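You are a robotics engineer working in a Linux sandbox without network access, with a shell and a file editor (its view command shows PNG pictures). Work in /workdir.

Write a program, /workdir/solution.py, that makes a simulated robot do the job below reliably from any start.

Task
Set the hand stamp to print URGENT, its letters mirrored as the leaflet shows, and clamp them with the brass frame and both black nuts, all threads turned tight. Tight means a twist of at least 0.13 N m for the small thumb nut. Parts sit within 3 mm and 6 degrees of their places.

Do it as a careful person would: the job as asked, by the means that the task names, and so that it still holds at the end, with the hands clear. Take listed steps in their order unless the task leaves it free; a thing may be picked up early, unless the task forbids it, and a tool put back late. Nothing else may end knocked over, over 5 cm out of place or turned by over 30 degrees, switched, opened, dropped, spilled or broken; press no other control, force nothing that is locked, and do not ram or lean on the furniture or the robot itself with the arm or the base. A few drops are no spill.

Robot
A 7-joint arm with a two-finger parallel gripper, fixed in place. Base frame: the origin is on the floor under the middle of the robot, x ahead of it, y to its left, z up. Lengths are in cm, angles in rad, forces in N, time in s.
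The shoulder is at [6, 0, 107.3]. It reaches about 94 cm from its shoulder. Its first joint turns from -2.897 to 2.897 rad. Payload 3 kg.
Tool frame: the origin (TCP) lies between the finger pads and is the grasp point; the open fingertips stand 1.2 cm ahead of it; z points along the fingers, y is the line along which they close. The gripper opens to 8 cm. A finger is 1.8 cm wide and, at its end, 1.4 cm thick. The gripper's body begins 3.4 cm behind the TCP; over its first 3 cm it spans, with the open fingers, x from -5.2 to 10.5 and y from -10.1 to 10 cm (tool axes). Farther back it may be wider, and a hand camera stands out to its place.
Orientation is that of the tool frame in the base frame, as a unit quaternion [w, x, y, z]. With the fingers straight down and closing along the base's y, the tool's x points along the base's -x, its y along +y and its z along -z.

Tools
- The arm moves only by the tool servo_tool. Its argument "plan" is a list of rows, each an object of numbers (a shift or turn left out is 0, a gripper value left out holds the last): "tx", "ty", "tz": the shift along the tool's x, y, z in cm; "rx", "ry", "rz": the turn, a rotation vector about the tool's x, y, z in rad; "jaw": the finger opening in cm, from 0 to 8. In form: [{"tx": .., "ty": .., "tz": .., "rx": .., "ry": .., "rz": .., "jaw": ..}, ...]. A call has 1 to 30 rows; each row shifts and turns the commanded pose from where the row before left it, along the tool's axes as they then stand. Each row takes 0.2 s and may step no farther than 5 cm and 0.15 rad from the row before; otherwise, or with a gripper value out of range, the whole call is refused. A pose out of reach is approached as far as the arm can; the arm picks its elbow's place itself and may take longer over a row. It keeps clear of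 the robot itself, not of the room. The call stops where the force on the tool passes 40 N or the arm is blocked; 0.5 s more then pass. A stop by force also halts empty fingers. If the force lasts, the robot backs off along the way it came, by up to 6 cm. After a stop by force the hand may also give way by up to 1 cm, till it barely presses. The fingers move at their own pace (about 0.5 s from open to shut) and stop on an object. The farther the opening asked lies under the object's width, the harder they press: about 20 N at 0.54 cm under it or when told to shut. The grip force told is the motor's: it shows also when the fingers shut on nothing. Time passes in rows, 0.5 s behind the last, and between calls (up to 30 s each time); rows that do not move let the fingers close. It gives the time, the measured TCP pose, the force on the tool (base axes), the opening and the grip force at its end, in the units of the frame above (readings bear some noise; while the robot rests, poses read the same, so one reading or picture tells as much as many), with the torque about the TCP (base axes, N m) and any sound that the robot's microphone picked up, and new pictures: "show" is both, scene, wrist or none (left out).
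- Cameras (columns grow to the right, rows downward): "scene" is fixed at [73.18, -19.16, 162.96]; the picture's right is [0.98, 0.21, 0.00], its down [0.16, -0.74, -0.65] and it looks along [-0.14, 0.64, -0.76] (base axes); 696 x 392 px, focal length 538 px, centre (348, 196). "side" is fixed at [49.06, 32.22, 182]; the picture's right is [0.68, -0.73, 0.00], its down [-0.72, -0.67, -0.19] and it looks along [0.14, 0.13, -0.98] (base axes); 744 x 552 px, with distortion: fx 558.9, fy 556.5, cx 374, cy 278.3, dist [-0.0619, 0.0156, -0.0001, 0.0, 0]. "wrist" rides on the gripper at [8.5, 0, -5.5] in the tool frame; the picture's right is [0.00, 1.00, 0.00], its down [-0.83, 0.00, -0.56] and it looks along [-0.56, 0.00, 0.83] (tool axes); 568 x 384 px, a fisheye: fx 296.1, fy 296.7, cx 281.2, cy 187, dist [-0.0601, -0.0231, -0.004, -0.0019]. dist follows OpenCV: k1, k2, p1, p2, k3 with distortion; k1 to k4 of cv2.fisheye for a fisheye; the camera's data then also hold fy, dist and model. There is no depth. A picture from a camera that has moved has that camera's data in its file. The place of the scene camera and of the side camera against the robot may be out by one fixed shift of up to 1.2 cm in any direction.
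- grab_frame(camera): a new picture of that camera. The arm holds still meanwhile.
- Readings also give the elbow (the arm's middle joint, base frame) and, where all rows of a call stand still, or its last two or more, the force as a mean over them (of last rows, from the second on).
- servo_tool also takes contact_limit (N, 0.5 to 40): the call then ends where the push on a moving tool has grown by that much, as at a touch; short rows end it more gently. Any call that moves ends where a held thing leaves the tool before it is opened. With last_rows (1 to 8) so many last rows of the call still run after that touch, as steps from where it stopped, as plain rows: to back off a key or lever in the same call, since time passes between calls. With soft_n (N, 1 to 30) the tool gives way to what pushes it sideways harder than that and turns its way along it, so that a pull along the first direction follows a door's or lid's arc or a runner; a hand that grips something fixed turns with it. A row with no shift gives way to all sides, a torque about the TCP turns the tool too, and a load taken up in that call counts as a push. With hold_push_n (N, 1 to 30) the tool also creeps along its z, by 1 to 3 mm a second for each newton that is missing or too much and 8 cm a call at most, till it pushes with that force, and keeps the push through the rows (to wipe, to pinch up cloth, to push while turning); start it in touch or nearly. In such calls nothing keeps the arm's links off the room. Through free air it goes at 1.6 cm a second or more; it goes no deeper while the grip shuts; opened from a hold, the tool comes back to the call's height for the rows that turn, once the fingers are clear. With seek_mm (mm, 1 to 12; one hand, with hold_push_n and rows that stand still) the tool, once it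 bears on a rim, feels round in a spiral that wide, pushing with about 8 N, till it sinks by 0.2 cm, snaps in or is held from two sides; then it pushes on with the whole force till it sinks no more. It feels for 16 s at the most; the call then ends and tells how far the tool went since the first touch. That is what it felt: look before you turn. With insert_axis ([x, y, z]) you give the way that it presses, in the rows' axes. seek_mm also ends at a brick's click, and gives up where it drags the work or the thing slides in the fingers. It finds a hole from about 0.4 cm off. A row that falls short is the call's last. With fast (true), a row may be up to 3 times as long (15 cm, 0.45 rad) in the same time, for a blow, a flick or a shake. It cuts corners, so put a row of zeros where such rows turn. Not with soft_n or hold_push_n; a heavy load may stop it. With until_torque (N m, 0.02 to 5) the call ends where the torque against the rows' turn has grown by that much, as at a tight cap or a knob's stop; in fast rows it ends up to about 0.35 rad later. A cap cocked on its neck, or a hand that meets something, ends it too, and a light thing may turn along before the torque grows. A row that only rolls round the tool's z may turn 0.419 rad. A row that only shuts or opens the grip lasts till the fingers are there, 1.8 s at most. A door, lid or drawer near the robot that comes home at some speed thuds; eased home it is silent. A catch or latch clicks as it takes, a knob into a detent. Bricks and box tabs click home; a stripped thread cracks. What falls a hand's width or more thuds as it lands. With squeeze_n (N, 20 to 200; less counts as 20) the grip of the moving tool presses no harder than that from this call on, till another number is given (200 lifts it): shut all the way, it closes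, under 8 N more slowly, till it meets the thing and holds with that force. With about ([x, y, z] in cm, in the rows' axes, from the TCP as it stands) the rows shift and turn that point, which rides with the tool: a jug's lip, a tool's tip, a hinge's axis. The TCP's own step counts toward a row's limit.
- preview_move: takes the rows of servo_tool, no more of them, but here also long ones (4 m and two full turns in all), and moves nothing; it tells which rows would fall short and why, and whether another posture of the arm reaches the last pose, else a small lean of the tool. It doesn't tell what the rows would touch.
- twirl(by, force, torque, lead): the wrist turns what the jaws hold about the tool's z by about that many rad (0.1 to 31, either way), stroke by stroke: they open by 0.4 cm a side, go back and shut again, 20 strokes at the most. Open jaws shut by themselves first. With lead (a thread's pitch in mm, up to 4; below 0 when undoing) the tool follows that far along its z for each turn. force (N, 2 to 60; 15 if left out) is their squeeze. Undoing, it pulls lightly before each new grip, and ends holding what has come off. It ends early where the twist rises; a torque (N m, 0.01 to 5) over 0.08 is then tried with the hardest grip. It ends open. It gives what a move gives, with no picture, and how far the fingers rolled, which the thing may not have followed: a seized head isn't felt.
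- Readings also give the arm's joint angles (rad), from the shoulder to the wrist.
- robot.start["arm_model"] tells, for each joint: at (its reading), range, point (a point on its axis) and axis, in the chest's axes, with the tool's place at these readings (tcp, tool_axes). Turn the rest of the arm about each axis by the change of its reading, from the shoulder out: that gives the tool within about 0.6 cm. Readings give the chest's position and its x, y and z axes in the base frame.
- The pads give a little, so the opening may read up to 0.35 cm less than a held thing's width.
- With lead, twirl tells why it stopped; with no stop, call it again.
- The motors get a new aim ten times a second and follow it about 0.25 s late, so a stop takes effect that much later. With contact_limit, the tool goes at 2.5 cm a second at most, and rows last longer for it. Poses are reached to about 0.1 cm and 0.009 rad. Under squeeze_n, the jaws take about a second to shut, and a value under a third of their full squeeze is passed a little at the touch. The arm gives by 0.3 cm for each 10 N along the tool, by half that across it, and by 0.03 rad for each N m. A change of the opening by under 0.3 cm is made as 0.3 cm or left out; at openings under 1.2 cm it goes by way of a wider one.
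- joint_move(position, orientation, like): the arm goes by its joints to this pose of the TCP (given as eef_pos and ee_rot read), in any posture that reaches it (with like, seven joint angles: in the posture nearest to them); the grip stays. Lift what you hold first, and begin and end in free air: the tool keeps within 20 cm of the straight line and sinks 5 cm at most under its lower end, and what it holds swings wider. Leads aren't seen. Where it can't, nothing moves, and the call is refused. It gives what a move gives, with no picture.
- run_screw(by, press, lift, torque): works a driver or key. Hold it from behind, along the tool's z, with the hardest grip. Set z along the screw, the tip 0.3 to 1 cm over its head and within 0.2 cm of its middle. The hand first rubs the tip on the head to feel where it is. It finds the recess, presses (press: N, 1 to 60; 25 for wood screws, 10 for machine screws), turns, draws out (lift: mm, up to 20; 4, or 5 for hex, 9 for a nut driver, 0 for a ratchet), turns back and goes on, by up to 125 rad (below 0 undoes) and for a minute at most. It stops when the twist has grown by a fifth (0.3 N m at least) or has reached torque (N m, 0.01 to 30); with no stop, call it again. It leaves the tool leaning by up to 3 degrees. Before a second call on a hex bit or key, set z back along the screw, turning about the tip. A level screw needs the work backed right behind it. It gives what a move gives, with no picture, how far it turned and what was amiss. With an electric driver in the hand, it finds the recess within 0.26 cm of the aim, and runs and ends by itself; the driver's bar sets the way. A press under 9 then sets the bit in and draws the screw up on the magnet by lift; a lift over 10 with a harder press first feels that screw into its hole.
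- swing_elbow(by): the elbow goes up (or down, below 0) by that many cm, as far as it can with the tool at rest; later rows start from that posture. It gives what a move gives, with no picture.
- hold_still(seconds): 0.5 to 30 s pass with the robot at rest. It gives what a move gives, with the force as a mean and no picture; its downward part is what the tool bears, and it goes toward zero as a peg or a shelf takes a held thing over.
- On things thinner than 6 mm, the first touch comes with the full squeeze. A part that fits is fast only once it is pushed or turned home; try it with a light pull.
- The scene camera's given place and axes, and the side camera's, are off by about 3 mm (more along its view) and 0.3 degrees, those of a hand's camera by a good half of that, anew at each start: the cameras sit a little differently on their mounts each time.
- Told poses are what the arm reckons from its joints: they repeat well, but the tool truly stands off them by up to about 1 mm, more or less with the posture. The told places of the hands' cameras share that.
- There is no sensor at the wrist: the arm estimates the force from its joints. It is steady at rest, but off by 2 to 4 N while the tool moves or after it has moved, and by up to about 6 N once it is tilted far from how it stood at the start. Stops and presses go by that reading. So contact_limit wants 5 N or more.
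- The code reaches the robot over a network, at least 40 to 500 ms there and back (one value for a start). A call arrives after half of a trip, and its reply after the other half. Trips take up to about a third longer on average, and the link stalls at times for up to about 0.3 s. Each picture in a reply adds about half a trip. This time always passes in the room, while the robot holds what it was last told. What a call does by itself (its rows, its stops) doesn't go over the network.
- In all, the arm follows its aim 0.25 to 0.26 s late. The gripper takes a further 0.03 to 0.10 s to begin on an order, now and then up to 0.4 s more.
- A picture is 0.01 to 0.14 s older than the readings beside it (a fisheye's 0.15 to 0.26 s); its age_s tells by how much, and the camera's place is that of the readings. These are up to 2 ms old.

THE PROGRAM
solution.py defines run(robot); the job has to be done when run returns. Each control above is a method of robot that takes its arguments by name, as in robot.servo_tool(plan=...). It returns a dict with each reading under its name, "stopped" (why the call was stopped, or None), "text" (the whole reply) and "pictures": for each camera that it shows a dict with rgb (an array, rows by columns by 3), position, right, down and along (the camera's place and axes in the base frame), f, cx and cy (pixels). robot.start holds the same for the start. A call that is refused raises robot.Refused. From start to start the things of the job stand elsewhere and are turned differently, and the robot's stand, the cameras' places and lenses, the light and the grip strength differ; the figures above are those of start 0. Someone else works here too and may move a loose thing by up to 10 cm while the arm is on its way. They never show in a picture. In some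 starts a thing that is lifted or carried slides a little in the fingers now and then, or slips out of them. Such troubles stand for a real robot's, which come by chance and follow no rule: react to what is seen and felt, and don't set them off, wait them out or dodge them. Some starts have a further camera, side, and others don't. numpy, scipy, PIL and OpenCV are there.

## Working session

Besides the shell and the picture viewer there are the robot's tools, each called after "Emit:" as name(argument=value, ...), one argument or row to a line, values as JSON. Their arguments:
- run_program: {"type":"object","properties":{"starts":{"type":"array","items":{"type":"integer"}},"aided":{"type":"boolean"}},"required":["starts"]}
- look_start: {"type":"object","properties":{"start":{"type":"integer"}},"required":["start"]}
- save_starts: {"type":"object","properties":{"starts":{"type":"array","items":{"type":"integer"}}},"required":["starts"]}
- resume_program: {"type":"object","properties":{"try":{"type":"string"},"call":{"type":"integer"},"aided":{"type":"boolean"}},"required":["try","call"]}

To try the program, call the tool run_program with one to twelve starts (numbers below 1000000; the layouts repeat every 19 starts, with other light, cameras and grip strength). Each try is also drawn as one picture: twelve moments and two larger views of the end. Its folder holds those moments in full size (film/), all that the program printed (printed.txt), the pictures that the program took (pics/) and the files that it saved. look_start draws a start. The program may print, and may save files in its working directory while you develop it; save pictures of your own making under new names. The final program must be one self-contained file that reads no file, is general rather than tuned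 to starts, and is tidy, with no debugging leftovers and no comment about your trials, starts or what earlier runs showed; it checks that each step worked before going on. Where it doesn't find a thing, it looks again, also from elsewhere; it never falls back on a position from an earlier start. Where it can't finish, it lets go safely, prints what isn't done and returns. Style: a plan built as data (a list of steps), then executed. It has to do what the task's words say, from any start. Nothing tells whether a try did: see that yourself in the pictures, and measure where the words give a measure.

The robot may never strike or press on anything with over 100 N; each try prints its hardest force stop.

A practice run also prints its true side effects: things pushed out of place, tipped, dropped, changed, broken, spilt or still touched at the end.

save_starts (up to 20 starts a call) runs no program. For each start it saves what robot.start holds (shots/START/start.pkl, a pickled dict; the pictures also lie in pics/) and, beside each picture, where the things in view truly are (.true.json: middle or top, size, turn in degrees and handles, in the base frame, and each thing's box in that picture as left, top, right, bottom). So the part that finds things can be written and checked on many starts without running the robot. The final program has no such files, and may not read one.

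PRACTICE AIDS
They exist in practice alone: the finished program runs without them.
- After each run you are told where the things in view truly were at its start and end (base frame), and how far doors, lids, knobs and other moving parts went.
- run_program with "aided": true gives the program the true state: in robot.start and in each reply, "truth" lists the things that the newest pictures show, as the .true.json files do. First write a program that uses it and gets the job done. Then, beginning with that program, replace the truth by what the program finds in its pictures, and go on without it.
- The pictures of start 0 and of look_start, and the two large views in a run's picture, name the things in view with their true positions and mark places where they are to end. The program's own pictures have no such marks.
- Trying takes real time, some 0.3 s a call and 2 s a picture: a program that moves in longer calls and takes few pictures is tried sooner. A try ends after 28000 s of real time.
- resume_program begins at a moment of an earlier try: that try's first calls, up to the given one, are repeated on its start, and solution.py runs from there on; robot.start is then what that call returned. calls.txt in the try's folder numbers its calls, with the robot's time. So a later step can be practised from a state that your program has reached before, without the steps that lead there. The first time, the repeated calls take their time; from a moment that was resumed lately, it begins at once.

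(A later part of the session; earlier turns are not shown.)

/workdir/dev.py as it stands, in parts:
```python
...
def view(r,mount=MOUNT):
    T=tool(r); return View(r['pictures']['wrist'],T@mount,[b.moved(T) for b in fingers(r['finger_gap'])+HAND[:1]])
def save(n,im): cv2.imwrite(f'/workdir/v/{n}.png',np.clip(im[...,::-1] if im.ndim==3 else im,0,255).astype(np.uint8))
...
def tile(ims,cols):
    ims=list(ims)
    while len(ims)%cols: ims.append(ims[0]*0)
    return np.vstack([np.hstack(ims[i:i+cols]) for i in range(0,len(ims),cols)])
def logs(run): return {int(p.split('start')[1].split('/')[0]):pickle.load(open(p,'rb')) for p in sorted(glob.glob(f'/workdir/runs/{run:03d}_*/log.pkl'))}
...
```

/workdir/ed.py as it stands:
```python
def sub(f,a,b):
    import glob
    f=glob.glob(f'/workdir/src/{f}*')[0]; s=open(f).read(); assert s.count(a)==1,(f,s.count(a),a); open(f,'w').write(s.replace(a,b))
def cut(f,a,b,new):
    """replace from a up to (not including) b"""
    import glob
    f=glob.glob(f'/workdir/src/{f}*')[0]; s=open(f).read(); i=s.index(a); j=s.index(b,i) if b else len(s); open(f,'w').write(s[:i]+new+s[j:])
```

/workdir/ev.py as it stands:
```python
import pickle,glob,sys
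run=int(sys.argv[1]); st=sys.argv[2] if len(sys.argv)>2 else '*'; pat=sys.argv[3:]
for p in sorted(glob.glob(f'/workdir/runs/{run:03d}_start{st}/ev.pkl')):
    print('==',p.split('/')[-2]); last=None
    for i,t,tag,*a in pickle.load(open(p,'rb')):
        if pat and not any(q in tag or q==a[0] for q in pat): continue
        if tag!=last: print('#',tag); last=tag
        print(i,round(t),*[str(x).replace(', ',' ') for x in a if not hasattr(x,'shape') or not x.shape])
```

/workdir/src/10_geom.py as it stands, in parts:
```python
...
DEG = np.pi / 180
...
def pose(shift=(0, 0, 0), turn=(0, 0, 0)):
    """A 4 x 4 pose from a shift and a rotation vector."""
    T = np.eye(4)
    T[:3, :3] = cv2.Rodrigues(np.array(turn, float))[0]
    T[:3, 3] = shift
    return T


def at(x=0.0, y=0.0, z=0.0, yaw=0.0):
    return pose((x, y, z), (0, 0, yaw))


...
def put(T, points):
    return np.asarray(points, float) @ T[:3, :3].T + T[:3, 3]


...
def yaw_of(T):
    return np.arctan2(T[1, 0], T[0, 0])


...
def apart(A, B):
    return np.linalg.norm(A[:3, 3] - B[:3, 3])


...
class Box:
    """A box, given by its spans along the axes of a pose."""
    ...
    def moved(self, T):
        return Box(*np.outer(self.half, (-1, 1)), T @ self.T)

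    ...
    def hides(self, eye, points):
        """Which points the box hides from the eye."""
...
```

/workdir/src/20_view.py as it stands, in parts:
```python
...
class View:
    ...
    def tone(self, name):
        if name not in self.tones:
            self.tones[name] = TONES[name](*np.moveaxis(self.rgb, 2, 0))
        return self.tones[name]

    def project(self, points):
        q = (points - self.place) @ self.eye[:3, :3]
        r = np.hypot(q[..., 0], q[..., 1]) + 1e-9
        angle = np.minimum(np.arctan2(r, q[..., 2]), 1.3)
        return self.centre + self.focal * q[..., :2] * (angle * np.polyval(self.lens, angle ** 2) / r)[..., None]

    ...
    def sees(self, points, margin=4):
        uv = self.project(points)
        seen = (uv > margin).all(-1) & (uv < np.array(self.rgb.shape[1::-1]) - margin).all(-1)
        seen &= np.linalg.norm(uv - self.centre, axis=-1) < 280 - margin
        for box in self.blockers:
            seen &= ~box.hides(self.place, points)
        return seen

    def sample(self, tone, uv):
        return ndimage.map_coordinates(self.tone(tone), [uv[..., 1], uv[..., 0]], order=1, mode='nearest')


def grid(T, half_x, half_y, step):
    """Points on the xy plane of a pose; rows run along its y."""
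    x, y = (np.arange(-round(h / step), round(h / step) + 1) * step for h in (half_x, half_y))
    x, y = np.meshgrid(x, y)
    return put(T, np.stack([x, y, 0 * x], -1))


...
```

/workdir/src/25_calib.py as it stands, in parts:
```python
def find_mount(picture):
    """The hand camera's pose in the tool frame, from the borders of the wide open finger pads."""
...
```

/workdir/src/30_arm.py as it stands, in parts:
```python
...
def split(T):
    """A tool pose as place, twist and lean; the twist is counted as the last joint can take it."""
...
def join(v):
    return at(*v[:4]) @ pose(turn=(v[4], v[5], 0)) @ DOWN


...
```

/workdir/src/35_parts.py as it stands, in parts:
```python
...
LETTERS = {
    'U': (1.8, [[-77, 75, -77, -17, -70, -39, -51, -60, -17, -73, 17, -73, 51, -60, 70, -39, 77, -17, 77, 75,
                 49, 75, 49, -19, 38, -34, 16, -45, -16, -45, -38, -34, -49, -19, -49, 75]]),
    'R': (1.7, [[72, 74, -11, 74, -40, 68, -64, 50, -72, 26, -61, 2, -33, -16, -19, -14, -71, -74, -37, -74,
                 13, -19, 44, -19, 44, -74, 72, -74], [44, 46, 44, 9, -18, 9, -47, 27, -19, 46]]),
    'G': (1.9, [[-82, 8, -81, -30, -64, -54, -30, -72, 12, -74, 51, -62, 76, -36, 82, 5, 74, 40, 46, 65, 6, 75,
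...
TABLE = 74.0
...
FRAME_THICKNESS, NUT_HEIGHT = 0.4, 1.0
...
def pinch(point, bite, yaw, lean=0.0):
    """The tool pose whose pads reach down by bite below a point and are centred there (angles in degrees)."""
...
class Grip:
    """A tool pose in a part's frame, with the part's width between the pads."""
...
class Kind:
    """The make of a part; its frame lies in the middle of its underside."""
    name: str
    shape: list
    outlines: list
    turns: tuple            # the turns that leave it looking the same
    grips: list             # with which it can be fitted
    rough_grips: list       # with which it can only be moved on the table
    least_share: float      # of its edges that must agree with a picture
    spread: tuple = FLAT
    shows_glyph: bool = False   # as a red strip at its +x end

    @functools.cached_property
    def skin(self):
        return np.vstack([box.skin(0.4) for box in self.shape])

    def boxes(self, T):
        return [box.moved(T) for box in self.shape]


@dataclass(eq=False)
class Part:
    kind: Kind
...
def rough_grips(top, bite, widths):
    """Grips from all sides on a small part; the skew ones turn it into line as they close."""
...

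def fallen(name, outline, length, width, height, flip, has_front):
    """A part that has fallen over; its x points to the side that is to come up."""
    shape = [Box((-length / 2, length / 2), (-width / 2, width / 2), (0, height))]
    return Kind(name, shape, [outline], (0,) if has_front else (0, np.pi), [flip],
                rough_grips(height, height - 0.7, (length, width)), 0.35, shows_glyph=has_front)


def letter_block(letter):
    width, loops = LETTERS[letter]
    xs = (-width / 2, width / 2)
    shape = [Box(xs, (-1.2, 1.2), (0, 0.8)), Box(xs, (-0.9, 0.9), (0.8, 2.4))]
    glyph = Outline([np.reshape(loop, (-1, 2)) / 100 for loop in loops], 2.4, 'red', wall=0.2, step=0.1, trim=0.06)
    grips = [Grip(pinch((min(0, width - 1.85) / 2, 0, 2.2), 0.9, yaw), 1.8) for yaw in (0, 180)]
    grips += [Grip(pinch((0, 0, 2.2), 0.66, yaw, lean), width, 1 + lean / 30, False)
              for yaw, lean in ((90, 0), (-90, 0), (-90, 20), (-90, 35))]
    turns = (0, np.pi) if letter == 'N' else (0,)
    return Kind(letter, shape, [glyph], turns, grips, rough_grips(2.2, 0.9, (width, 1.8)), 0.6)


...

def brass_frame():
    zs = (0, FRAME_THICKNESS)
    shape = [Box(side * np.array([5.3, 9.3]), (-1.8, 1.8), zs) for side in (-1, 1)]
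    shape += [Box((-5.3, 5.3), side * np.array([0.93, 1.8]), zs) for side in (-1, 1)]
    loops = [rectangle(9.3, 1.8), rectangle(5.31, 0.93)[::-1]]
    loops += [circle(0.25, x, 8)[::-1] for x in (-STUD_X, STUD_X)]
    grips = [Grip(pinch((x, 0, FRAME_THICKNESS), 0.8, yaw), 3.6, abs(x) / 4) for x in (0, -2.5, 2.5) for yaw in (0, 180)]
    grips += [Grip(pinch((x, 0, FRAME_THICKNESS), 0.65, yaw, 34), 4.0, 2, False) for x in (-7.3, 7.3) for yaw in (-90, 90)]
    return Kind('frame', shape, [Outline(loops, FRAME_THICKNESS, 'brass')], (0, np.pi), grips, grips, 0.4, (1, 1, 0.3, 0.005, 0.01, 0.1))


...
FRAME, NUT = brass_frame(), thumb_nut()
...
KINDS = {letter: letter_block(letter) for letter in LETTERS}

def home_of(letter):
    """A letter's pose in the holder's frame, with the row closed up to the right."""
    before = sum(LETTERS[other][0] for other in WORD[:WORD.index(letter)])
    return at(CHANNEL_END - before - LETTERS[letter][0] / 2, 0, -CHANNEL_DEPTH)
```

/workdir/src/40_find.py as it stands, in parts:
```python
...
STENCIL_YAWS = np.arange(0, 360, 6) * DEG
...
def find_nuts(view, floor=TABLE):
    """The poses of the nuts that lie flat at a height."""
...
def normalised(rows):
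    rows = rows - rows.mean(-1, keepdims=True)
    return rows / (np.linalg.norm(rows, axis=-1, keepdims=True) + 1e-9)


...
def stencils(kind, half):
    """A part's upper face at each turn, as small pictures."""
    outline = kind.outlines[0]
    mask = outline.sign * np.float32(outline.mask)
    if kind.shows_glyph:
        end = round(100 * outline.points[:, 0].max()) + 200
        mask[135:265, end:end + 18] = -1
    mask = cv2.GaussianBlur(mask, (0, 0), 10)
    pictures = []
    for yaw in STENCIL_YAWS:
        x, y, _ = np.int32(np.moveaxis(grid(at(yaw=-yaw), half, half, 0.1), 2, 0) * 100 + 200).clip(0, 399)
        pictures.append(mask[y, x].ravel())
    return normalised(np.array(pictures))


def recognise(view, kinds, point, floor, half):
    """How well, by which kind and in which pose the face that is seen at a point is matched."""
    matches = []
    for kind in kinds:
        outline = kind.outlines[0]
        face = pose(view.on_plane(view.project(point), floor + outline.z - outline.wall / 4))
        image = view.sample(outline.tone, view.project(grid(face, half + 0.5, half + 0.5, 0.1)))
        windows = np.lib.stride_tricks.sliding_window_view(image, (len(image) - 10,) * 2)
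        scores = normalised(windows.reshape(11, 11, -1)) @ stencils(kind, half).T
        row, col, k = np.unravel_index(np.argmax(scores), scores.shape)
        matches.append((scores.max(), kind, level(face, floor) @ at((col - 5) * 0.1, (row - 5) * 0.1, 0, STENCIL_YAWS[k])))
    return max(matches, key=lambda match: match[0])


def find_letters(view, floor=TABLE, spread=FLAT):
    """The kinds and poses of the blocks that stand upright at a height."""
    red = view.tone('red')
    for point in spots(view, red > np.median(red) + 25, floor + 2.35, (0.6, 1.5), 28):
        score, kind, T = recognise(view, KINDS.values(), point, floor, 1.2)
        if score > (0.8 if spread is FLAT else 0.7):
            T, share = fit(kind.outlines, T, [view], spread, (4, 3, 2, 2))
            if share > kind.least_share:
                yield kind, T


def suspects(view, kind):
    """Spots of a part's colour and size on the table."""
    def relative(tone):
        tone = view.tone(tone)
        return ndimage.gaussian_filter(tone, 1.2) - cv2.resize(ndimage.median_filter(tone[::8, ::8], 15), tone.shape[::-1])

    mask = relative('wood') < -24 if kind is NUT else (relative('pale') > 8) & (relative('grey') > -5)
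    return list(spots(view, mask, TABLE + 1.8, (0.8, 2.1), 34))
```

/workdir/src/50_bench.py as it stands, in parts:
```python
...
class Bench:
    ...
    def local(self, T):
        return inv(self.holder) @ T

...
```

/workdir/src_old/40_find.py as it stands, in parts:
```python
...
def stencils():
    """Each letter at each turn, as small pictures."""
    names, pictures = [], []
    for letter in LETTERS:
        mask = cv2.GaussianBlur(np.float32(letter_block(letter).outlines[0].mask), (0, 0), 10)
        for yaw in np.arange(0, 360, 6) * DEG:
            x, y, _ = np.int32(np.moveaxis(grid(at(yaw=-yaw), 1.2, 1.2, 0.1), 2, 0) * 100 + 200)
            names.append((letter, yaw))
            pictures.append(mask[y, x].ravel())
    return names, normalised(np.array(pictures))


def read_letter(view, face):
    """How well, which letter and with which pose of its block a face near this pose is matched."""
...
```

Emit:
run_program(
  starts=[22,24,27,31],
  aided=true,
)

```text
start 22: the program ran to its end; ended at 241 s after 145 calls; force stops 0; side effects: none; picture: runs/028_start22/film.png
truly, at the start (base frame, cm): letter u block middle [41.9, 26.9, 75.2], turned -97.0 degrees; letter r block middle [48.6, 46.9, 75.2], turned -99.0 degrees; letter g block middle [80.9, 29.7, 75.2], turned 158.0 degrees; letter e block middle [54.9, 33.2, 75.2], turned 152.0 degrees; letter n block middle [51.1, 52.4, 75.2], turned 58.0 degrees; letter t block middle [31.9, 36.2, 75.2], turned 139.0 degrees; brass frame middle [64.2, 19.1, 75.6], turned -74.0 degrees; small thumb nut middle [45.9, 34.1, 74.5], turned 104.0 degrees; small thumb nut middle [56.6, 13.8, 74.5], turned 113.0 degrees; red tape gun middle [33.6, 59.6, 76.9], turned 55.0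 degrees; letter f block middle [40.9, 34.8, 75.2], turned -39.0 degrees; white carton right bottom flap middle [10.6, 68.6, 74.4], turned to -0.0 degrees (shut 90.0, open 0.0); white carton back bottom flap middle [7.9, 70.8, 75.1], turned to 0.0 degrees (shut 90.0, open 0.0)
truly, at the end (base frame, cm): letter u block middle [50.3, 26.9, 75.2], turned 135.0 degrees; letter r block middle [54.8, 22.6, 75.2], turned -142.0 degrees; letter g block middle [80.9, 29.7, 75.2], turned 158.0 degrees; letter e block middle [51.7, 17.0, 75.2], turned -75.0 degrees; letter n block middle [53.8, 33.5, 75.2], turned -165.0 degrees; letter t block middle [61.5, 13.5, 74.8], turned 75.0 degrees; brass frame middle [64.2, 19.1, 75.6], turned -74.0 degrees; small thumb nut middle [47.5, 48.1, 75.0], turned 27.0 degrees; small thumb nut middle [47.5, 24.6, 74.5], turned -5.0 degrees; stamp holder middle [65.8, 39.6, 79.5], turned -45.0 degrees; frame rest middle [64.2, 19.1, 74.7], turned -74.0 degrees; letter c block middle [50.3, 36.0, 75.2], turned -49.0 degrees; sender label middle [88.7, 16.9, 80.5], turned 45.0 degrees; letter f block middle [40.9, 34.8, 75.2], turned -39.0 degrees; green seal middle [92.4, 12.5, 80.6], turned -45.0 degrees; sticker feeder middle [94.7, 14.8, 77.2], turned -45.0 degrees
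truly, parts that move: white carton right bottom flap turns from 90 (shut) to 0 (open) degrees: -0 at the start, -0 to -0 on the way, -0 at the end; white carton back bottom flap turns from 90 (shut) to 0 (open) degrees: 0 at the start, 0 to 0 on the way, 0 at the end; white carton right wall turns from 90 (shut) to 0 (open) degrees: 2 at the start, 2 to 2 on the way, 2 at the end; white carton right top flap turns from 90 (shut) to 0 (open) degrees: -0 at the start, -0 to -0 on the way, -0 at the end
The stamp is set to URGENT and clamped.
t 240.7 calls 112 cpu 18

start 24: the program ran to its end; ended at 215 s after 139 calls; force stops 0; side effects: stamp r on the floor; stamp t on the floor; stamp nut0 on the floor; picture: runs/028_start24/film.png
truly, at the start (base frame, cm): letter u block middle [64.7, 15.0, 75.2], turned -73.0 degrees; letter r block middle [46.4, 50.4, 75.2], turned 132.0 degrees; letter g block middle [50.2, 24.7, 75.2], turned 88.0 degrees; letter e block middle [33.4, 43.4, 75.2], turned -163.0 degrees; letter n block middle [54.9, 20.3, 75.2], turned -50.0 degrees; letter t block middle [55.6, 37.2, 75.2], turned -57.0 degrees; brass frame middle [64.7, 25.2, 75.6], turned -46.0 degrees; small thumb nut middle [50.1, 36.5, 74.5], turned -84.0 degrees; small thumb nut middle [53.3, 32.0, 74.5], turned 54.0 degrees
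truly, at the end (base frame, cm): letter u block middle [61.5, 22.3, 75.2], turned -63.0 degrees; letter r block middle [36.1, -2.4, 1.3], turned -150.0 degrees; letter g block middle [54.0, 30.2, 75.5], turned -165.0 degrees; letter e block middle [48.1, 20.3, 75.2], turned 46.0 degrees; letter n block middle [41.8, 29.7, 75.1], turned -31.0 degrees; letter t block middle [26.9, 16.8, 1.7], turned 72.0 degrees; brass frame middle [64.7, 25.2, 75.6], turned -46.0 degrees; small thumb nut middle [36.8, 20.5, 0.8], turned -13.0 degrees; small thumb nut middle [53.3, 32.2, 74.5], turned 54.0 degrees; sender label middle [85.2, 20.4, 80.5], turned 45.0 degrees; frame rest middle [64.7, 25.2, 74.7], turned -46.0 degrees; green seal middle [88.8, 16.0, 80.6], turned -45.0 degrees; sticker feeder middle [91.2, 18.3, 77.2], turned -45.0 degrees; stamp holder middle [62.2, 43.1, 79.5], turned -45.0 degrees; postcard middle [76.4, 4.2, 75.4], turned -45.0 degrees; warning label middle [93.4, 12.5, 80.5], turned 45.0 degrees
truly, parts that move: white carton right wall turns from 90 (shut) to 0 (open) degrees: 2 at the start, 2 to 2 on the way, 2 at the end; white carton right bottom flap turns from 90 (shut) to 0 (open) degrees: -0 at the start, -0 to -0 on the way, -0 at the end
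nut stopped in row 1: the force on the tool changed by as much as was asked; the commanded pose now lies on the row's line, as far along as the tool got
The stamp is set to URGENT and clamped.
t 215.3 calls 107 cpu 18

start 27: the program ran to its end; ended at 192 s after 127 calls; force stops 0; side effects: none; picture: runs/028_start27/film.png
truly, at the start (base frame, cm): letter u block middle [53.9, 43.7, 75.2], turned 175.0 degrees; letter r block middle [41.4, 59.4, 75.2], turned -66.0 degrees; letter g block middle [50.2, 53.3, 75.2], turned -66.0 degrees; letter e block middle [58.9, 22.6, 75.2], turned 7.0 degrees; letter n block middle [38.0, 35.0, 75.2], turned -168.0 degrees; letter t block middle [51.6, 38.3, 75.2], turned 130.0 degrees; brass frame middle [61.5, 31.6, 75.6], turned -24.0 degrees; small thumb nut middle [49.3, 41.4, 74.5], turned 27.0 degrees; small thumb nut middle [43.7, 38.3, 74.5], turned 129.0 degrees; letter f block middle [37.3, 45.4, 75.2], turned -39.0 degrees; letter c block middle [46.7, 46.6, 75.2], turned -49.0 degrees
truly, at the end (base frame, cm): letter u block middle [53.9, 43.7, 75.2], turned 175.0 degrees; letter r block middle [53.1, 26.7, 75.1], turned -45.0 degrees; letter g block middle [50.2, 53.3, 75.2], turned -66.0 degrees; letter e block middle [47.5, 32.4, 75.2], turned -45.0 degrees; letter n block middle [40.9, 37.7, 75.0], turned 164.0 degrees; letter t block middle [65.6, 12.3, 74.8], turned 116.0 degrees; brass frame middle [61.5, 31.6, 75.6], turned -24.0 degrees; small thumb nut middle [55.7, 40.9, 74.5], turned -17.0 degrees; small thumb nut middle [42.6, 49.4, 75.0], turned 75.0 degrees; sender label middle [85.2, 27.5, 80.5], turned 45.0 degrees; frame rest middle [61.5, 31.6, 74.7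], turned -24.0 degrees; green seal middle [88.8, 23.1, 80.6], turned -45.0 degrees; sticker feeder middle [91.2, 25.4, 77.2], turned -45.0 degrees; postcard middle [76.4, 11.3, 75.4], turned -45.0 degrees; stamp holder middle [62.2, 50.2, 79.5], turned -45.0 degrees; warning label middle [93.4, 19.6, 80.5], turned 45.0 degrees
truly, parts that move: white carton right wall turns from 90 (shut) to 0 (open) degrees: 2 at the start, 2 to 2 on the way, 2 at the end; white carton right bottom flap turns from 90 (shut) to 0 (open) degrees: -0 at the start, -0 to -0 on the way, -0 at the end
The stamp is set to URGENT and clamped.
t 191.9 calls 98 cpu 20

start 31: the program ran to its end; ended at 183 s after 127 calls; force stops 0; side effects: none; picture: runs/028_start31/film.png
truly, at the start (base frame, cm): letter u block middle [61.6, 31.4, 75.2], turned -162.0 degrees; letter r block middle [44.7, 33.4, 75.2], turned 27.0 degrees; letter g block middle [56.3, 34.2, 75.2], turned 151.0 degrees; letter e block middle [50.0, 41.2, 75.2], turned -14.0 degrees; letter n block middle [28.2, 45.9, 75.2], turned -122.0 degrees; letter t block middle [40.2, 31.5, 75.2], turned -32.0 degrees; brass frame middle [56.7, 25.5, 75.6], turned -45.0 degrees; small thumb nut middle [40.4, 38.7, 74.5], turned 101.0 degrees; small thumb nut middle [47.1, 58.5, 74.5], turned -119.0 degrees; letter c block middle [43.2, 43.1, 75.2], turned -49.0 degrees; frame rest middle [56.7, 25.5, 74.7], turned -45.0 degrees; letter f block middle [33.8, 41.9, 75.2], turned -39.0 degrees; stamp holder middle [58.7, 46.7, 79.5], turned -45.0 degrees
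truly, at the end (base frame, cm): letter u block middle [33.2, 35.4, 75.2], turned -135.0 degrees; letter r block middle [46.1, 26.7, 75.2], turned 25.0 degrees; letter g block middle [47.3, 21.2, 75.2], turned 104.0 degrees; letter e block middle [50.0, 41.2, 75.2], turned -14.0 degrees; letter n block middle [54.0, 16.5, 75.2], turned -44.0 degrees; letter t block middle [39.1, 30.9, 75.2], turned -46.0 degrees; brass frame middle [56.7, 25.5, 75.6], turned -45.0 degrees; small thumb nut middle [40.2, 28.3, 74.5], turned -126.0 degrees; small thumb nut middle [45.8, 23.4, 75.0], turned 118.0 degrees; stamp holder middle [58.7, 46.7, 79.5], turned -45.0 degrees; frame rest middle [56.7, 25.5, 74.7], turned -45.0 degrees; letter c block middle [43.2, 43.1, 75.2], turned -49.0 degrees; sender label middle [81.7, 24.0, 80.5], turned 45.0 degrees; letter f block middle [33.8, 41.9, 75.2], turned -39.0 degrees; green seal middle [85.3, 19.6, 80.6], turned -45.0 degrees; stamp leaflet middle [74.2, 64.3, 87.3], turned -37.0 degrees
truly, parts that move: white carton right bottom flap turns from 90 (shut) to 0 (open) degrees: -0 at the start, -0 to -0 on the way, -0 at the end; white carton right wall turns from 90 (shut) to 0 (open) degrees: 2 at the start, 2 to 2 on the way, 2 at the end; white carton right top flap turns from 90 (shut) to 0 (open) degrees: -0 at the start, -0 to -0 on the way, -0 at the end
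T stopped in row 3: the held thing left the tool; the commanded pose is now the measured one
The stamp is set to URGENT and clamped.
t 183.2 calls 98 cpu 18
```

```bash
cd /workdir && python3 ev.py 28 '*' dropped | cut -c1-120; cat > t.py <<'E'
from dev import *
L=logs(28)
r=[r for t,r in L[22] if r.get('pictures')][-2]
for th in r['truth']:
    if 'letter t' in th['name'] or 'nut' in th['name'] or 'letter e' in th['name']: print(th)
ims=[]
for s in L:
    P=[r for t,r in L[s] if t=='views' and r.get('pictures')]
    ims+=[P[0]['pictures']['wrist']['rgb'],P[2]['pictures']['wrist']['rgb']]
save('a',tile(ims,2))
E
python3 t.py
```

```text
== 028_start22
# drops
21 46 dropped U 0 [50.28 26.84 74.0 0.0 0.0 135.08]
33 72 dropped R 1 [55.94 21.2 74.0 -0.0 -0.0 -134.92]
44 98 dropped E 0 [51.71 16.95 74.0 0.0 0.0 -74.92]
57 131 dropped N 1 [54.51 31.09 74.0 0.0 0.0 15.08]
69 157 dropped T 2 [60.2 8.47 74.0 0.0 0.0 75.08]
81 182 dropped nut 0 [43.21 25.42 74.0 0.0 0.0 -44.92]
93 210 dropped nut 1 [46.02 39.57 74.0 0.0 0.0 135.08]
== 028_start24
# drops
26 60 dropped R 1 [53.81 14.78 74.0 0.0 0.0 45.07]
38 84 dropped G 2 [54.5 26.8 74.0 -0.0 -0.0 -164.93]
49 108 dropped E 0 [48.14 20.43 74.0 0.0 0.0 45.07]
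61 132 dropped N 1 [43.88 33.15 74.0 0.0 0.0 -44.93]
73 155 dropped T 2 [42.48 26.08 74.0 0.0 0.0 15.07]
85 181 dropped nut 0 [36.82 31.73 74.0 0.0 0.0 -44.93]
== 028_start27
# drops
22 50 dropped R 1 [53.24 26.79 74.0 0.0 0.0 -44.78]
33 70 dropped E 0 [47.56 32.43 74.0 0.0 0.0 -44.78]
45 96 dropped N 1 [36.93 38.75 74.0 0.0 0.0 165.22]
57 121 dropped T 2 [61.03 23.29 74.0 0.0 0.0 15.22]
69 144 dropped nut 0 [37.59 50.77 74.0 0.0 0.0 -14.78]
81 165 dropped nut 1 [49.48 41.36 73.97 -0.0 0.0 -0.0]
== 028_start31
# drops
21 40 dropped U 0 [33.23 35.33 74.0 -0.0 -0.0 -135.1]
35 65 dropped G 2 [47.34 21.16 74.0 0.0 0.0 104.9]
47 92 dropped N 1 [55.12 17.61 74.0 0.0 0.0 -45.1]
69 136 dropped nut 0 [45.25 36.01 74.0 -0.0 -0.0 -135.1]
81 159 dropped nut 1 [41.0 31.78 74.0 0.0 0.0 -45.1]
{'name': 'letter e block', 'centre': [51.7, 17.0, 75.2], 'size': [1.5, 2.4, 2.4], 'yaw': -75.0, 'tilt': 0, 'foot_top_z': [74.0, 76.4]}
{'name': 'letter t block', 'centre': [61.5, 13.5, 74.8], 'size': [1.6, 2.4, 2.4], 'yaw': 75.0, 'tilt': 90, 'foot_top_z': [74.0, 75.6]}
{'name': 'small thumb nut', 'centre': [47.5, 48.1, 75.0], 'size': [2.2, 2.1, 1.0], 'yaw': 27.0, 'tilt': 90, 'foot_top_z': [73.7, 76.4]}
{'name': 'small thumb nut', 'centre': [47.5, 24.6, 74.5], 'size': [2.2, 2.1, 1.0], 'yaw': -5.0, 'tilt': 180, 'foot_top_z': [74.0, 75.0]}
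```

View /workdir/v/a.png

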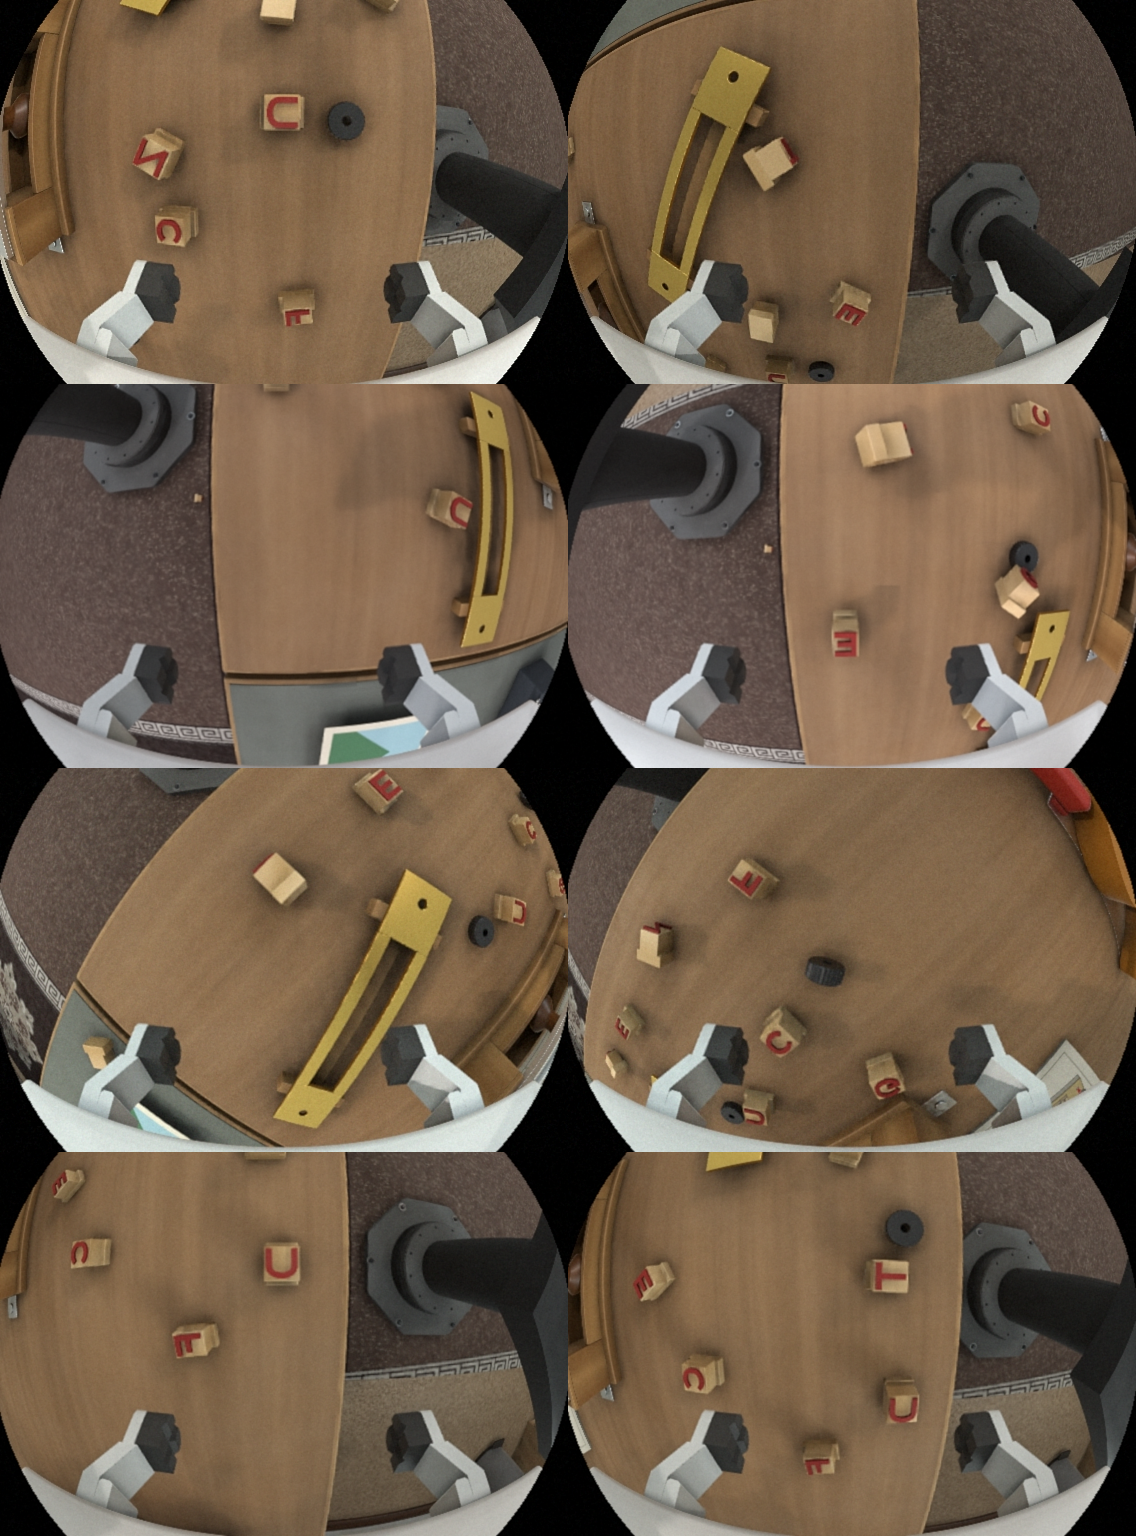

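```bash
cd /workdir && cat > fal.py <<'E'
from dev import *
def samples():
    out=[]
    for run in (28,):
        for s,L in logs(run).items():
            m=find_mount(L[0][1]['pictures']['wrist'])
            for i,(t,r) in enumerate(L):
                if not r.get('pictures') or i==0: continue
                v=view(r,m)
                for th in r['truth']:
                    if ('block' in th['name'] or 'nut' in th['name']) and 'centre' in th and th['centre'][2]>70:
                        c=np.array(th['centre']); ray=v.place-c
                        if v.sees(grid(pose(c),1.5,1.5,1.5)).all() and np.linalg.norm(ray)<min(28,1.6*ray[2]): out.append((s,i,v,th))
    return out
if __name__=='__main__':
    S=[x for x in samples() if x[3]['tilt']>20 and not('nut' in x[3]['name'] and x[3]['tilt']>170)]
    print(len(S)); import collections; print(collections.Counter((s,th['name'],th['tilt']) for s,i,v,th in S))
    ims=[]; seen=collections.Counter()
    for s,i,v,th in S:
        k=(s,th['name']); seen[k]+=1
        if seen[k]>2: continue
        u=np.int32(v.project(np.array(th['centre']))); 
        g=lambda a: cv2.resize(cv2.getRectSubPix(np.float32(a),(70,70),tuple(map(float,u))),(140,140))
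        row=[g(v.rgb)]
        for tn,sc in (('grey',1.3),('pale',5),('red',2),('wood',2.5)):
            a=g(v.tone(tn)); row.append(np.dstack([(a-np.median(a))*sc+110]*3))
        ims.append(np.hstack(row))
    save('a',tile(ims,2))
E
python3 fal.py
```

```text
65
Counter({(22, 'letter r block', 180): 8, (24, 'letter g block', 63): 8, (27, 'letter r block', 102): 8, (24, 'letter n block', 102): 7, (27, 'letter n block', 90): 7, (27, 'small thumb nut', 90): 7, (22, 'letter t block', 90): 4, (22, 'small thumb nut', 90): 4, (31, 'letter n block', 180): 4, (24, 'letter g block', 66): 3, (31, 'small thumb nut', 90): 3, (27, 'letter t block', 90): 2})
```

View /workdir/v/a.png

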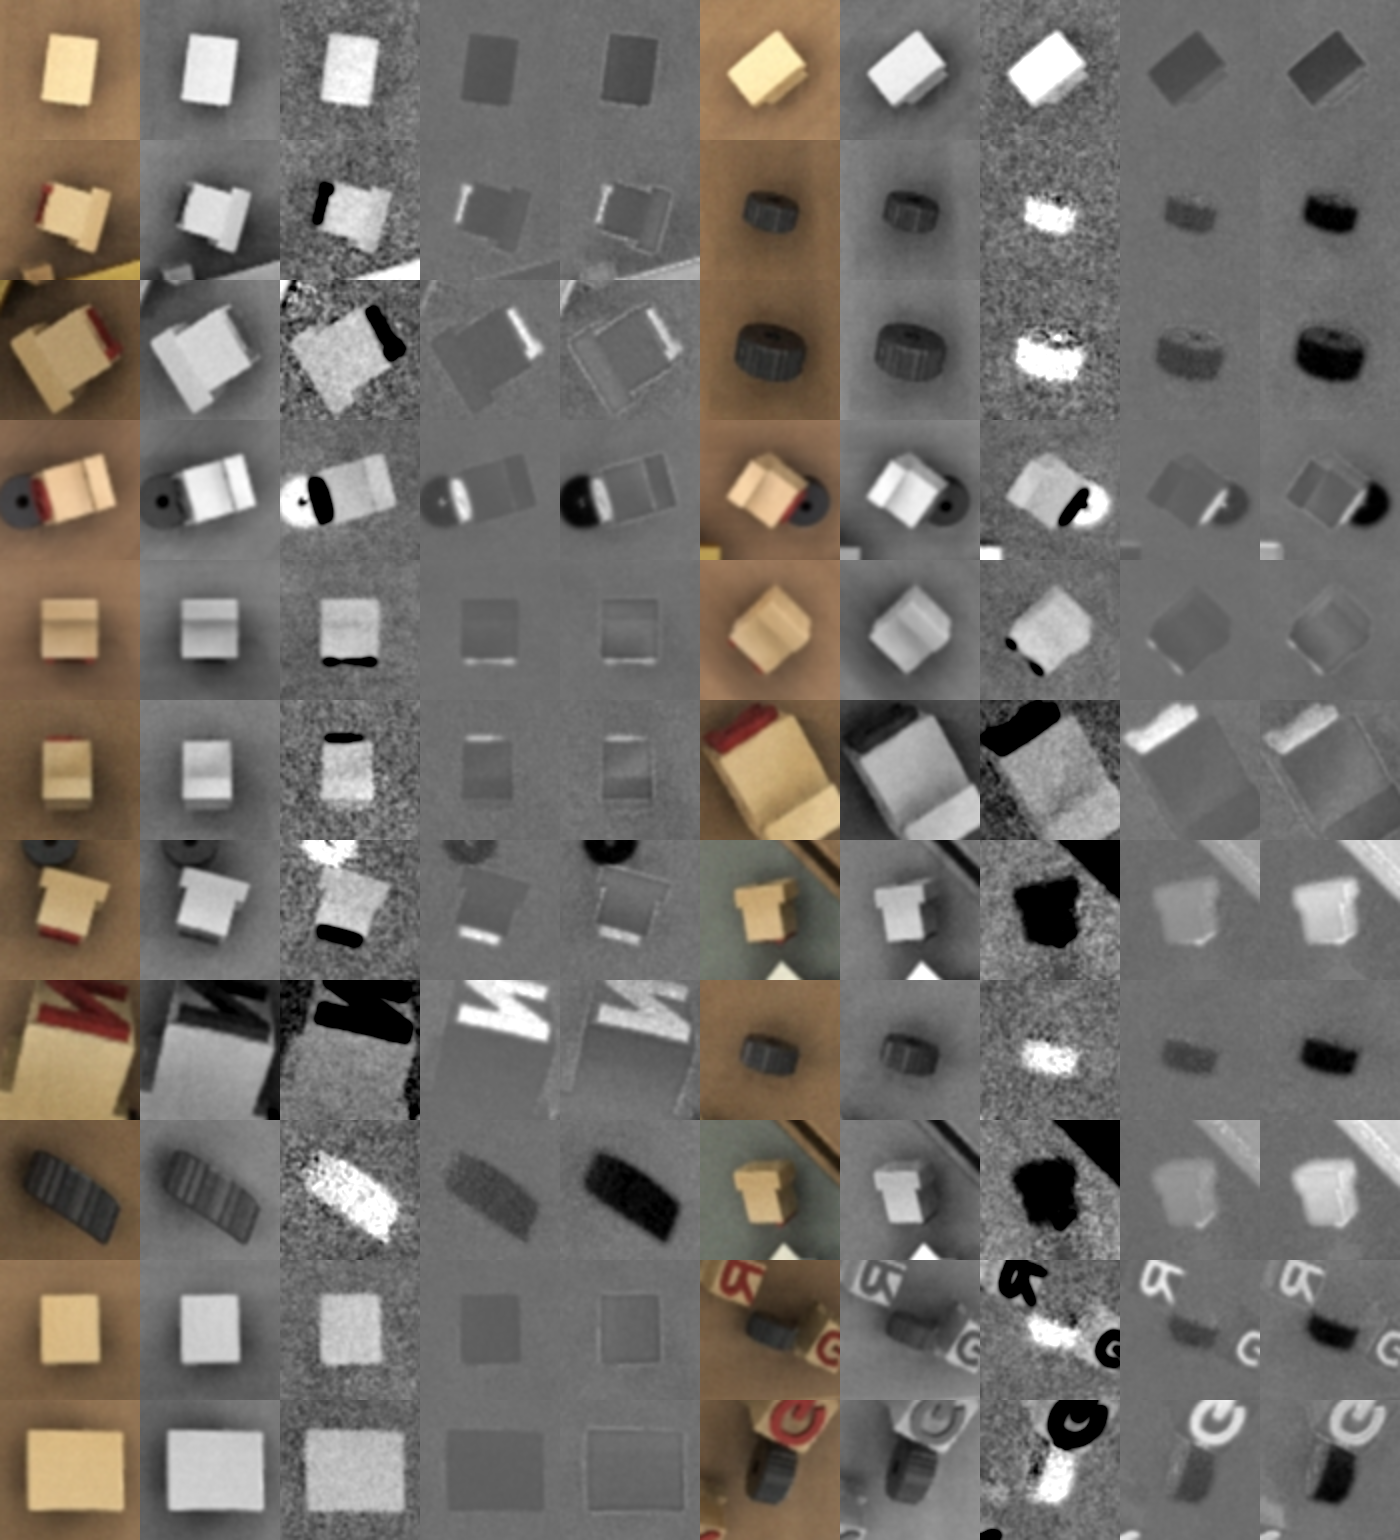

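```bash
cd /workdir && cp -r src src_bak1 && python3 - <<'E'
from ed import *
sub('35',"    shows_glyph: bool = False   # as a red strip at its +x end\n","    upright: 'Kind' = None  # what it is once it is stood up again, if it has fallen over\n")
cut('35','def fallen(name','def letter_block','')
sub('35',"    shape = [Box(xs, (-1.2, 1.2), (0, 0.8)), Box(xs, (-0.9, 0.9), (0.8, 2.4))]\n",
 "    shape = [Box(xs, (-1.2, 1.2), (0, 0.8)), Box(xs, (-0.9, 0.9), (0.8, 2.2)),\n             Box((0.15 - width / 2, width / 2 - 0.15), (-0.75, 0.75), (2.2, 2.4))]\n")
cut('35','@functools.cache\ndef fallen_kinds','def brass_frame','')
sub('35','def home_of(letter):','''def fallen(kind, way, shape, tilt, yaw, grip_x, grip_width):
    """A part that has tipped over toward +x by tilt degrees; its grips are those for standing it up."""
    T = pose(turn=(0, tilt * DEG, 0)) @ at(yaw=yaw * DEG)
    points = put(T, np.vstack([box.skin(3) for box in shape]))
    low, high = points.min(0), points.max(0)
    length, width, height = high - low
    T = pose(-np.r_[(low + high)[:2] / 2, low[2]]) @ T
    bite = max(1.0, height - 0.7)
    grips = [Grip(pinch((grip_x, 0, height), bite, *angles), grip_width) for angles in ((0, 45), (180, -20))]
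    return Kind(f'{kind.name} on its {way}', [box.moved(T) for box in shape], [], (0,) if tilt < 180 and kind is not NUT else (0, np.pi),
                grips, rough_grips(height, bite, (length, width)), 0.6, upright=kind)


@functools.cache
def fallen_kinds(kind):
    """The ways in which a part can lie after a fall."""
    if kind is FRAME:
        return []
    if kind is NUT:
        disc = [Box((-1.0, 1.0), (-0.45, 0.45), (0, NUT_HEIGHT), at(yaw=k * np.pi / 4)) for k in range(4)]
        return [fallen(kind, 'rim', disc, 90, 0, 0.3, 2.14)]
    width = LETTERS[kind.name][0]
    return [fallen(kind, 'side', kind.shape, 90, 0, 0.7, 1.8),
            fallen(kind, 'back', kind.shape, 102, 90, 0.45, width),
            fallen(kind, 'face', kind.shape, 180, 90, 0.45, width)]


def home_of(letter):''')
sub('40','''@functools.cache
def stencils(kind, half):
    """A part's upper face at each turn, as small pictures."""
    outline = kind.outlines[0]
    mask = outline.sign * np.float32(outline.mask)
    if kind.shows_glyph:
        end = round(100 * outline.points[:, 0].max()) + 200
        mask[135:265, end:end + 18] = -1
    mask = cv2.GaussianBlur(mask, (0, 0), 10)
''','''@functools.cache
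def stencils(kind):
    """A block's letter at each turn, as small pictures."""
    mask = cv2.GaussianBlur(np.float32(kind.outlines[0].mask), (0, 0), 10)
''')
sub('40','grid(at(yaw=-yaw), half, half, 0.1)','grid(at(yaw=-yaw), 1.2, 1.2, 0.1)')
cut('40','def recognise(','def find_letters','''def read_letter(view, point):
    """How well, by which block and in which pose the red shape at a point is matched."""
    image = view.sample('red', view.project(grid(pose(point), 1.7, 1.7, 0.1)))
    windows = normalised(np.lib.stride_tricks.sliding_window_view(image, (25, 25)).reshape(11, 11, -1))
    scores = np.array([windows @ stencils(kind).T for kind in KINDS.values()])
    which, row, col, k = np.unravel_index(np.argmax(scores), scores.shape)
    return scores.max(), list(KINDS.values())[which], pose(point) @ at((col - 5) * 0.1, (row - 5) * 0.1, -2.35, STENCIL_YAWS[k])


''')
sub('40',"recognise(view, KINDS.values(), point, floor, 1.2)","read_letter(view, point)")
cut('40','def suspects',None,'''def likeness(view, kind, points):
    """How much more like a part than like the table the points look: up to 1, and down to -1 for red."""
    uv, seen = view.project(points), view.sees(points)
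    if seen.sum() < 50:
        return np.zeros(seen.shape, np.float32)
    wood, pale = (tone - np.median(tone[seen]) for tone in (view.sample('wood', uv), view.sample('pale', uv)))
    return np.float32(seen * (np.clip(-wood / 40, 0, 1) if kind is NUT else np.clip(pale / 12, -1, 1) * (wood > -40)))


def silhouette(kind, T, eye, points):
    """What likeness would give for a fallen part at a pose."""
    hidden = [box.hides(eye, 2 * points - eye) for box in kind.boxes(T)]
    if kind.upright is NUT:
        return np.float32(np.any(hidden, 0))
    body = hidden[0] | hidden[1]
    faces_eye = kind.boxes(T)[2].local(eye)[2] > 0
    return np.float32(np.where(hidden[2] & (faces_eye | ~body), -0.6, body))


def match_fallen(view, kind, point):
    """How well, by which way of lying and in which pose a fallen part explains what is seen at a point."""
    points = grid(pose(point), 3.2, 3.2, 0.1)
    image = cv2.GaussianBlur(likeness(view, kind, points), (0, 0), 0.8)
    matches = []
    for lying, yaw in itertools.product(fallen_kinds(kind), STENCIL_YAWS):
        T = at(*point[:2], point[2] - 1.1, yaw)
        stencil = cv2.GaussianBlur(silhouette(lying, T, view.place, points[9:-9, 9:-9]), (0, 0), 0.8)
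        _, score, _, (col, row) = cv2.minMaxLoc(cv2.matchTemplate(image, stencil, cv2.TM_CCOEFF_NORMED))
        matches.append((score, lying, at((col - 9) * 0.1, (row - 9) * 0.1) @ T))
    return max(matches, key=lambda match: match[0])


''')
E
cat > t.py <<'E'
from fal import *
import time,collections
S=samples(); res=collections.defaultdict(list); cnt=collections.Counter()
t0=time.time();n=0
for s,i,v,th in S:
    nut='nut' in th['name']; k=(s,th['name'][:9],th['tilt']); cnt[k]+=1
    if th['tilt']<20 and (cnt[k]>1 or s>24) : continue
    kind=NUT if nut else KINDS[th['name'][7].upper()]
    c=np.array(th['centre']); p=np.r_[c[:2]+np.random.uniform(-.4,.4,2),TABLE+1.1]
    sc,ly,T=match_fallen(v,kind,p); n+=1
    ray=v.place-c
    fn=any(apart(X,pose(c))<1.5 for X in find_nuts(v)) if nut else any(apart(X,pose(c))<2 for _,X in find_letters(v))
    res[k].append(f"{ly.name.split()[-1]} {sc:.2f} d{np.linalg.norm(T[:2,3]-c[:2]):.2f} y{(yaw_of(T)/DEG-th['yaw'])%360:.0f}{'!' if fn else ''}")
for k in res: print(k,' | '.join(res[k]))
print((time.time()-t0)/n)
E
python3 t.py
```

```text
(22, 'letter r ', 0) side 0.12 d1.46 y69!
(22, 'letter e ', 0) side 0.22 d1.09 y334!
(22, 'letter n ', 0) side 0.29 d1.26 y20!
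(22, 'letter u ', 0) side 0.12 d1.70 y121!
(22, 'letter t ', 0) back 0.44 d0.49 y173!
(22, 'small thu', 0) rim 0.91 d0.07 y76!
(22, 'letter c ', 0) side 0.50 d0.95 y229!
(22, 'letter f ', 0) back 0.29 d0.99 y303!
(22, 'letter g ', 0) side 0.41 d1.63 y334!
(22, 'letter r ', 180) face 0.95 d0.07 y268 | face 0.96 d0.06 y268 | face 0.92 d0.09 y274 | face 0.95 d0.01 y268 | face 0.94 d0.25 y268 | face 0.96 d0.04 y268 | face 0.93 d0.05 y268 | side 0.86 d0.48 y166
(22, 'letter t ', 90) side 0.88 d0.08 y177 | side 0.89 d0.09 y177 | side 0.86 d0.10 y183 | side 0.66 d0.92 y177
(22, 'small thu', 180) rim 0.88 d0.09 y185 | rim 0.91 d0.14 y35! | rim 0.97 d0.16 y113! | rim 0.97 d0.34 y185!
(22, 'small thu', 90) rim 0.96 d0.12 y93 | rim 0.96 d0.07 y93 | rim 0.97 d0.14 y93 | rim 0.95 d0.11 y99!
(24, 'letter r ', 0) side 0.30 d1.65 y120!
(24, 'letter t ', 0) side 0.63 d1.00 y195!
(24, 'small thu', 0) rim 0.97 d0.22 y198!
(24, 'letter g ', 0) side 0.52 d1.38 y320!
(24, 'letter e ', 0) side 0.29 d1.25 y211!
(24, 'letter c ', 0) side 0.50 d0.57 y85!
(24, 'letter f ', 0) face 0.40 d0.94 y123!
(24, 'letter u ', 0) side 0.31 d0.60 y31!
(24, 'letter n ', 0) face 0.23 d0.64 y98!
(24, 'letter g ', 63) back 0.83 d0.42 y94 | back 0.85 d0.45 y94 | side 0.76 d0.76 y262 | side 0.77 d0.77 y262 | side 0.73 d1.07 y262 | side 0.82 d0.79 y94 | back 0.86 d0.47 y94 | face 0.85 d0.51 y178
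(24, 'letter n ', 102) back 0.93 d0.12 y93 | back 0.94 d0.02 y87 | back 0.69 d0.36 y81 | back 0.94 d0.17 y91 | back 0.88 d0.12 y91 | back 0.95 d0.08 y91 | back 0.94 d0.09 y91
(24, 'letter g ', 66) back 0.84 d0.27 y87 | back 0.82 d0.57 y93 | side 0.74 d1.02 y267
(27, 'letter r ', 102) back 0.89 d0.17 y273 | back 0.94 d0.19 y273 | back 0.94 d0.23 y273 | back 0.92 d0.19 y267 | back 0.90 d0.18 y273 | back 0.90 d0.18 y267 | back 0.87 d0.02 y273 | back 0.85 d0.05 y273
(27, 'letter n ', 90) side 0.88 d0.18 y358 | side 0.92 d0.13 y358 | side 0.84 d0.19 y358 | side 0.85 d0.22 y358 | side 0.93 d0.10 y4 | side 0.78 d0.47 y352 | side 0.88 d0.25 y358
(27, 'letter t ', 90) side 0.19 d1.58 y310 | side 0.16 d1.47 y64
(27, 'small thu', 90) rim 0.95 d0.25 y87 | rim 0.98 d0.13 y93 | rim 0.90 d0.08 y99 | rim 0.97 d0.12 y87 | rim 0.96 d0.22 y87 | rim 0.97 d0.10 y87 | rim 0.97 d0.17 y87
(31, 'letter n ', 180) face 0.95 d0.03 y92 | face 0.96 d0.08 y92 | face 0.96 d0.05 y92 | face 0.88 d0.19 y86
(31, 'small thu', 90) rim 0.95 d0.10 y266 | rim 0.89 d0.24 y284 | rim 0.94 d0.09 y278
0.25881917175205277
```

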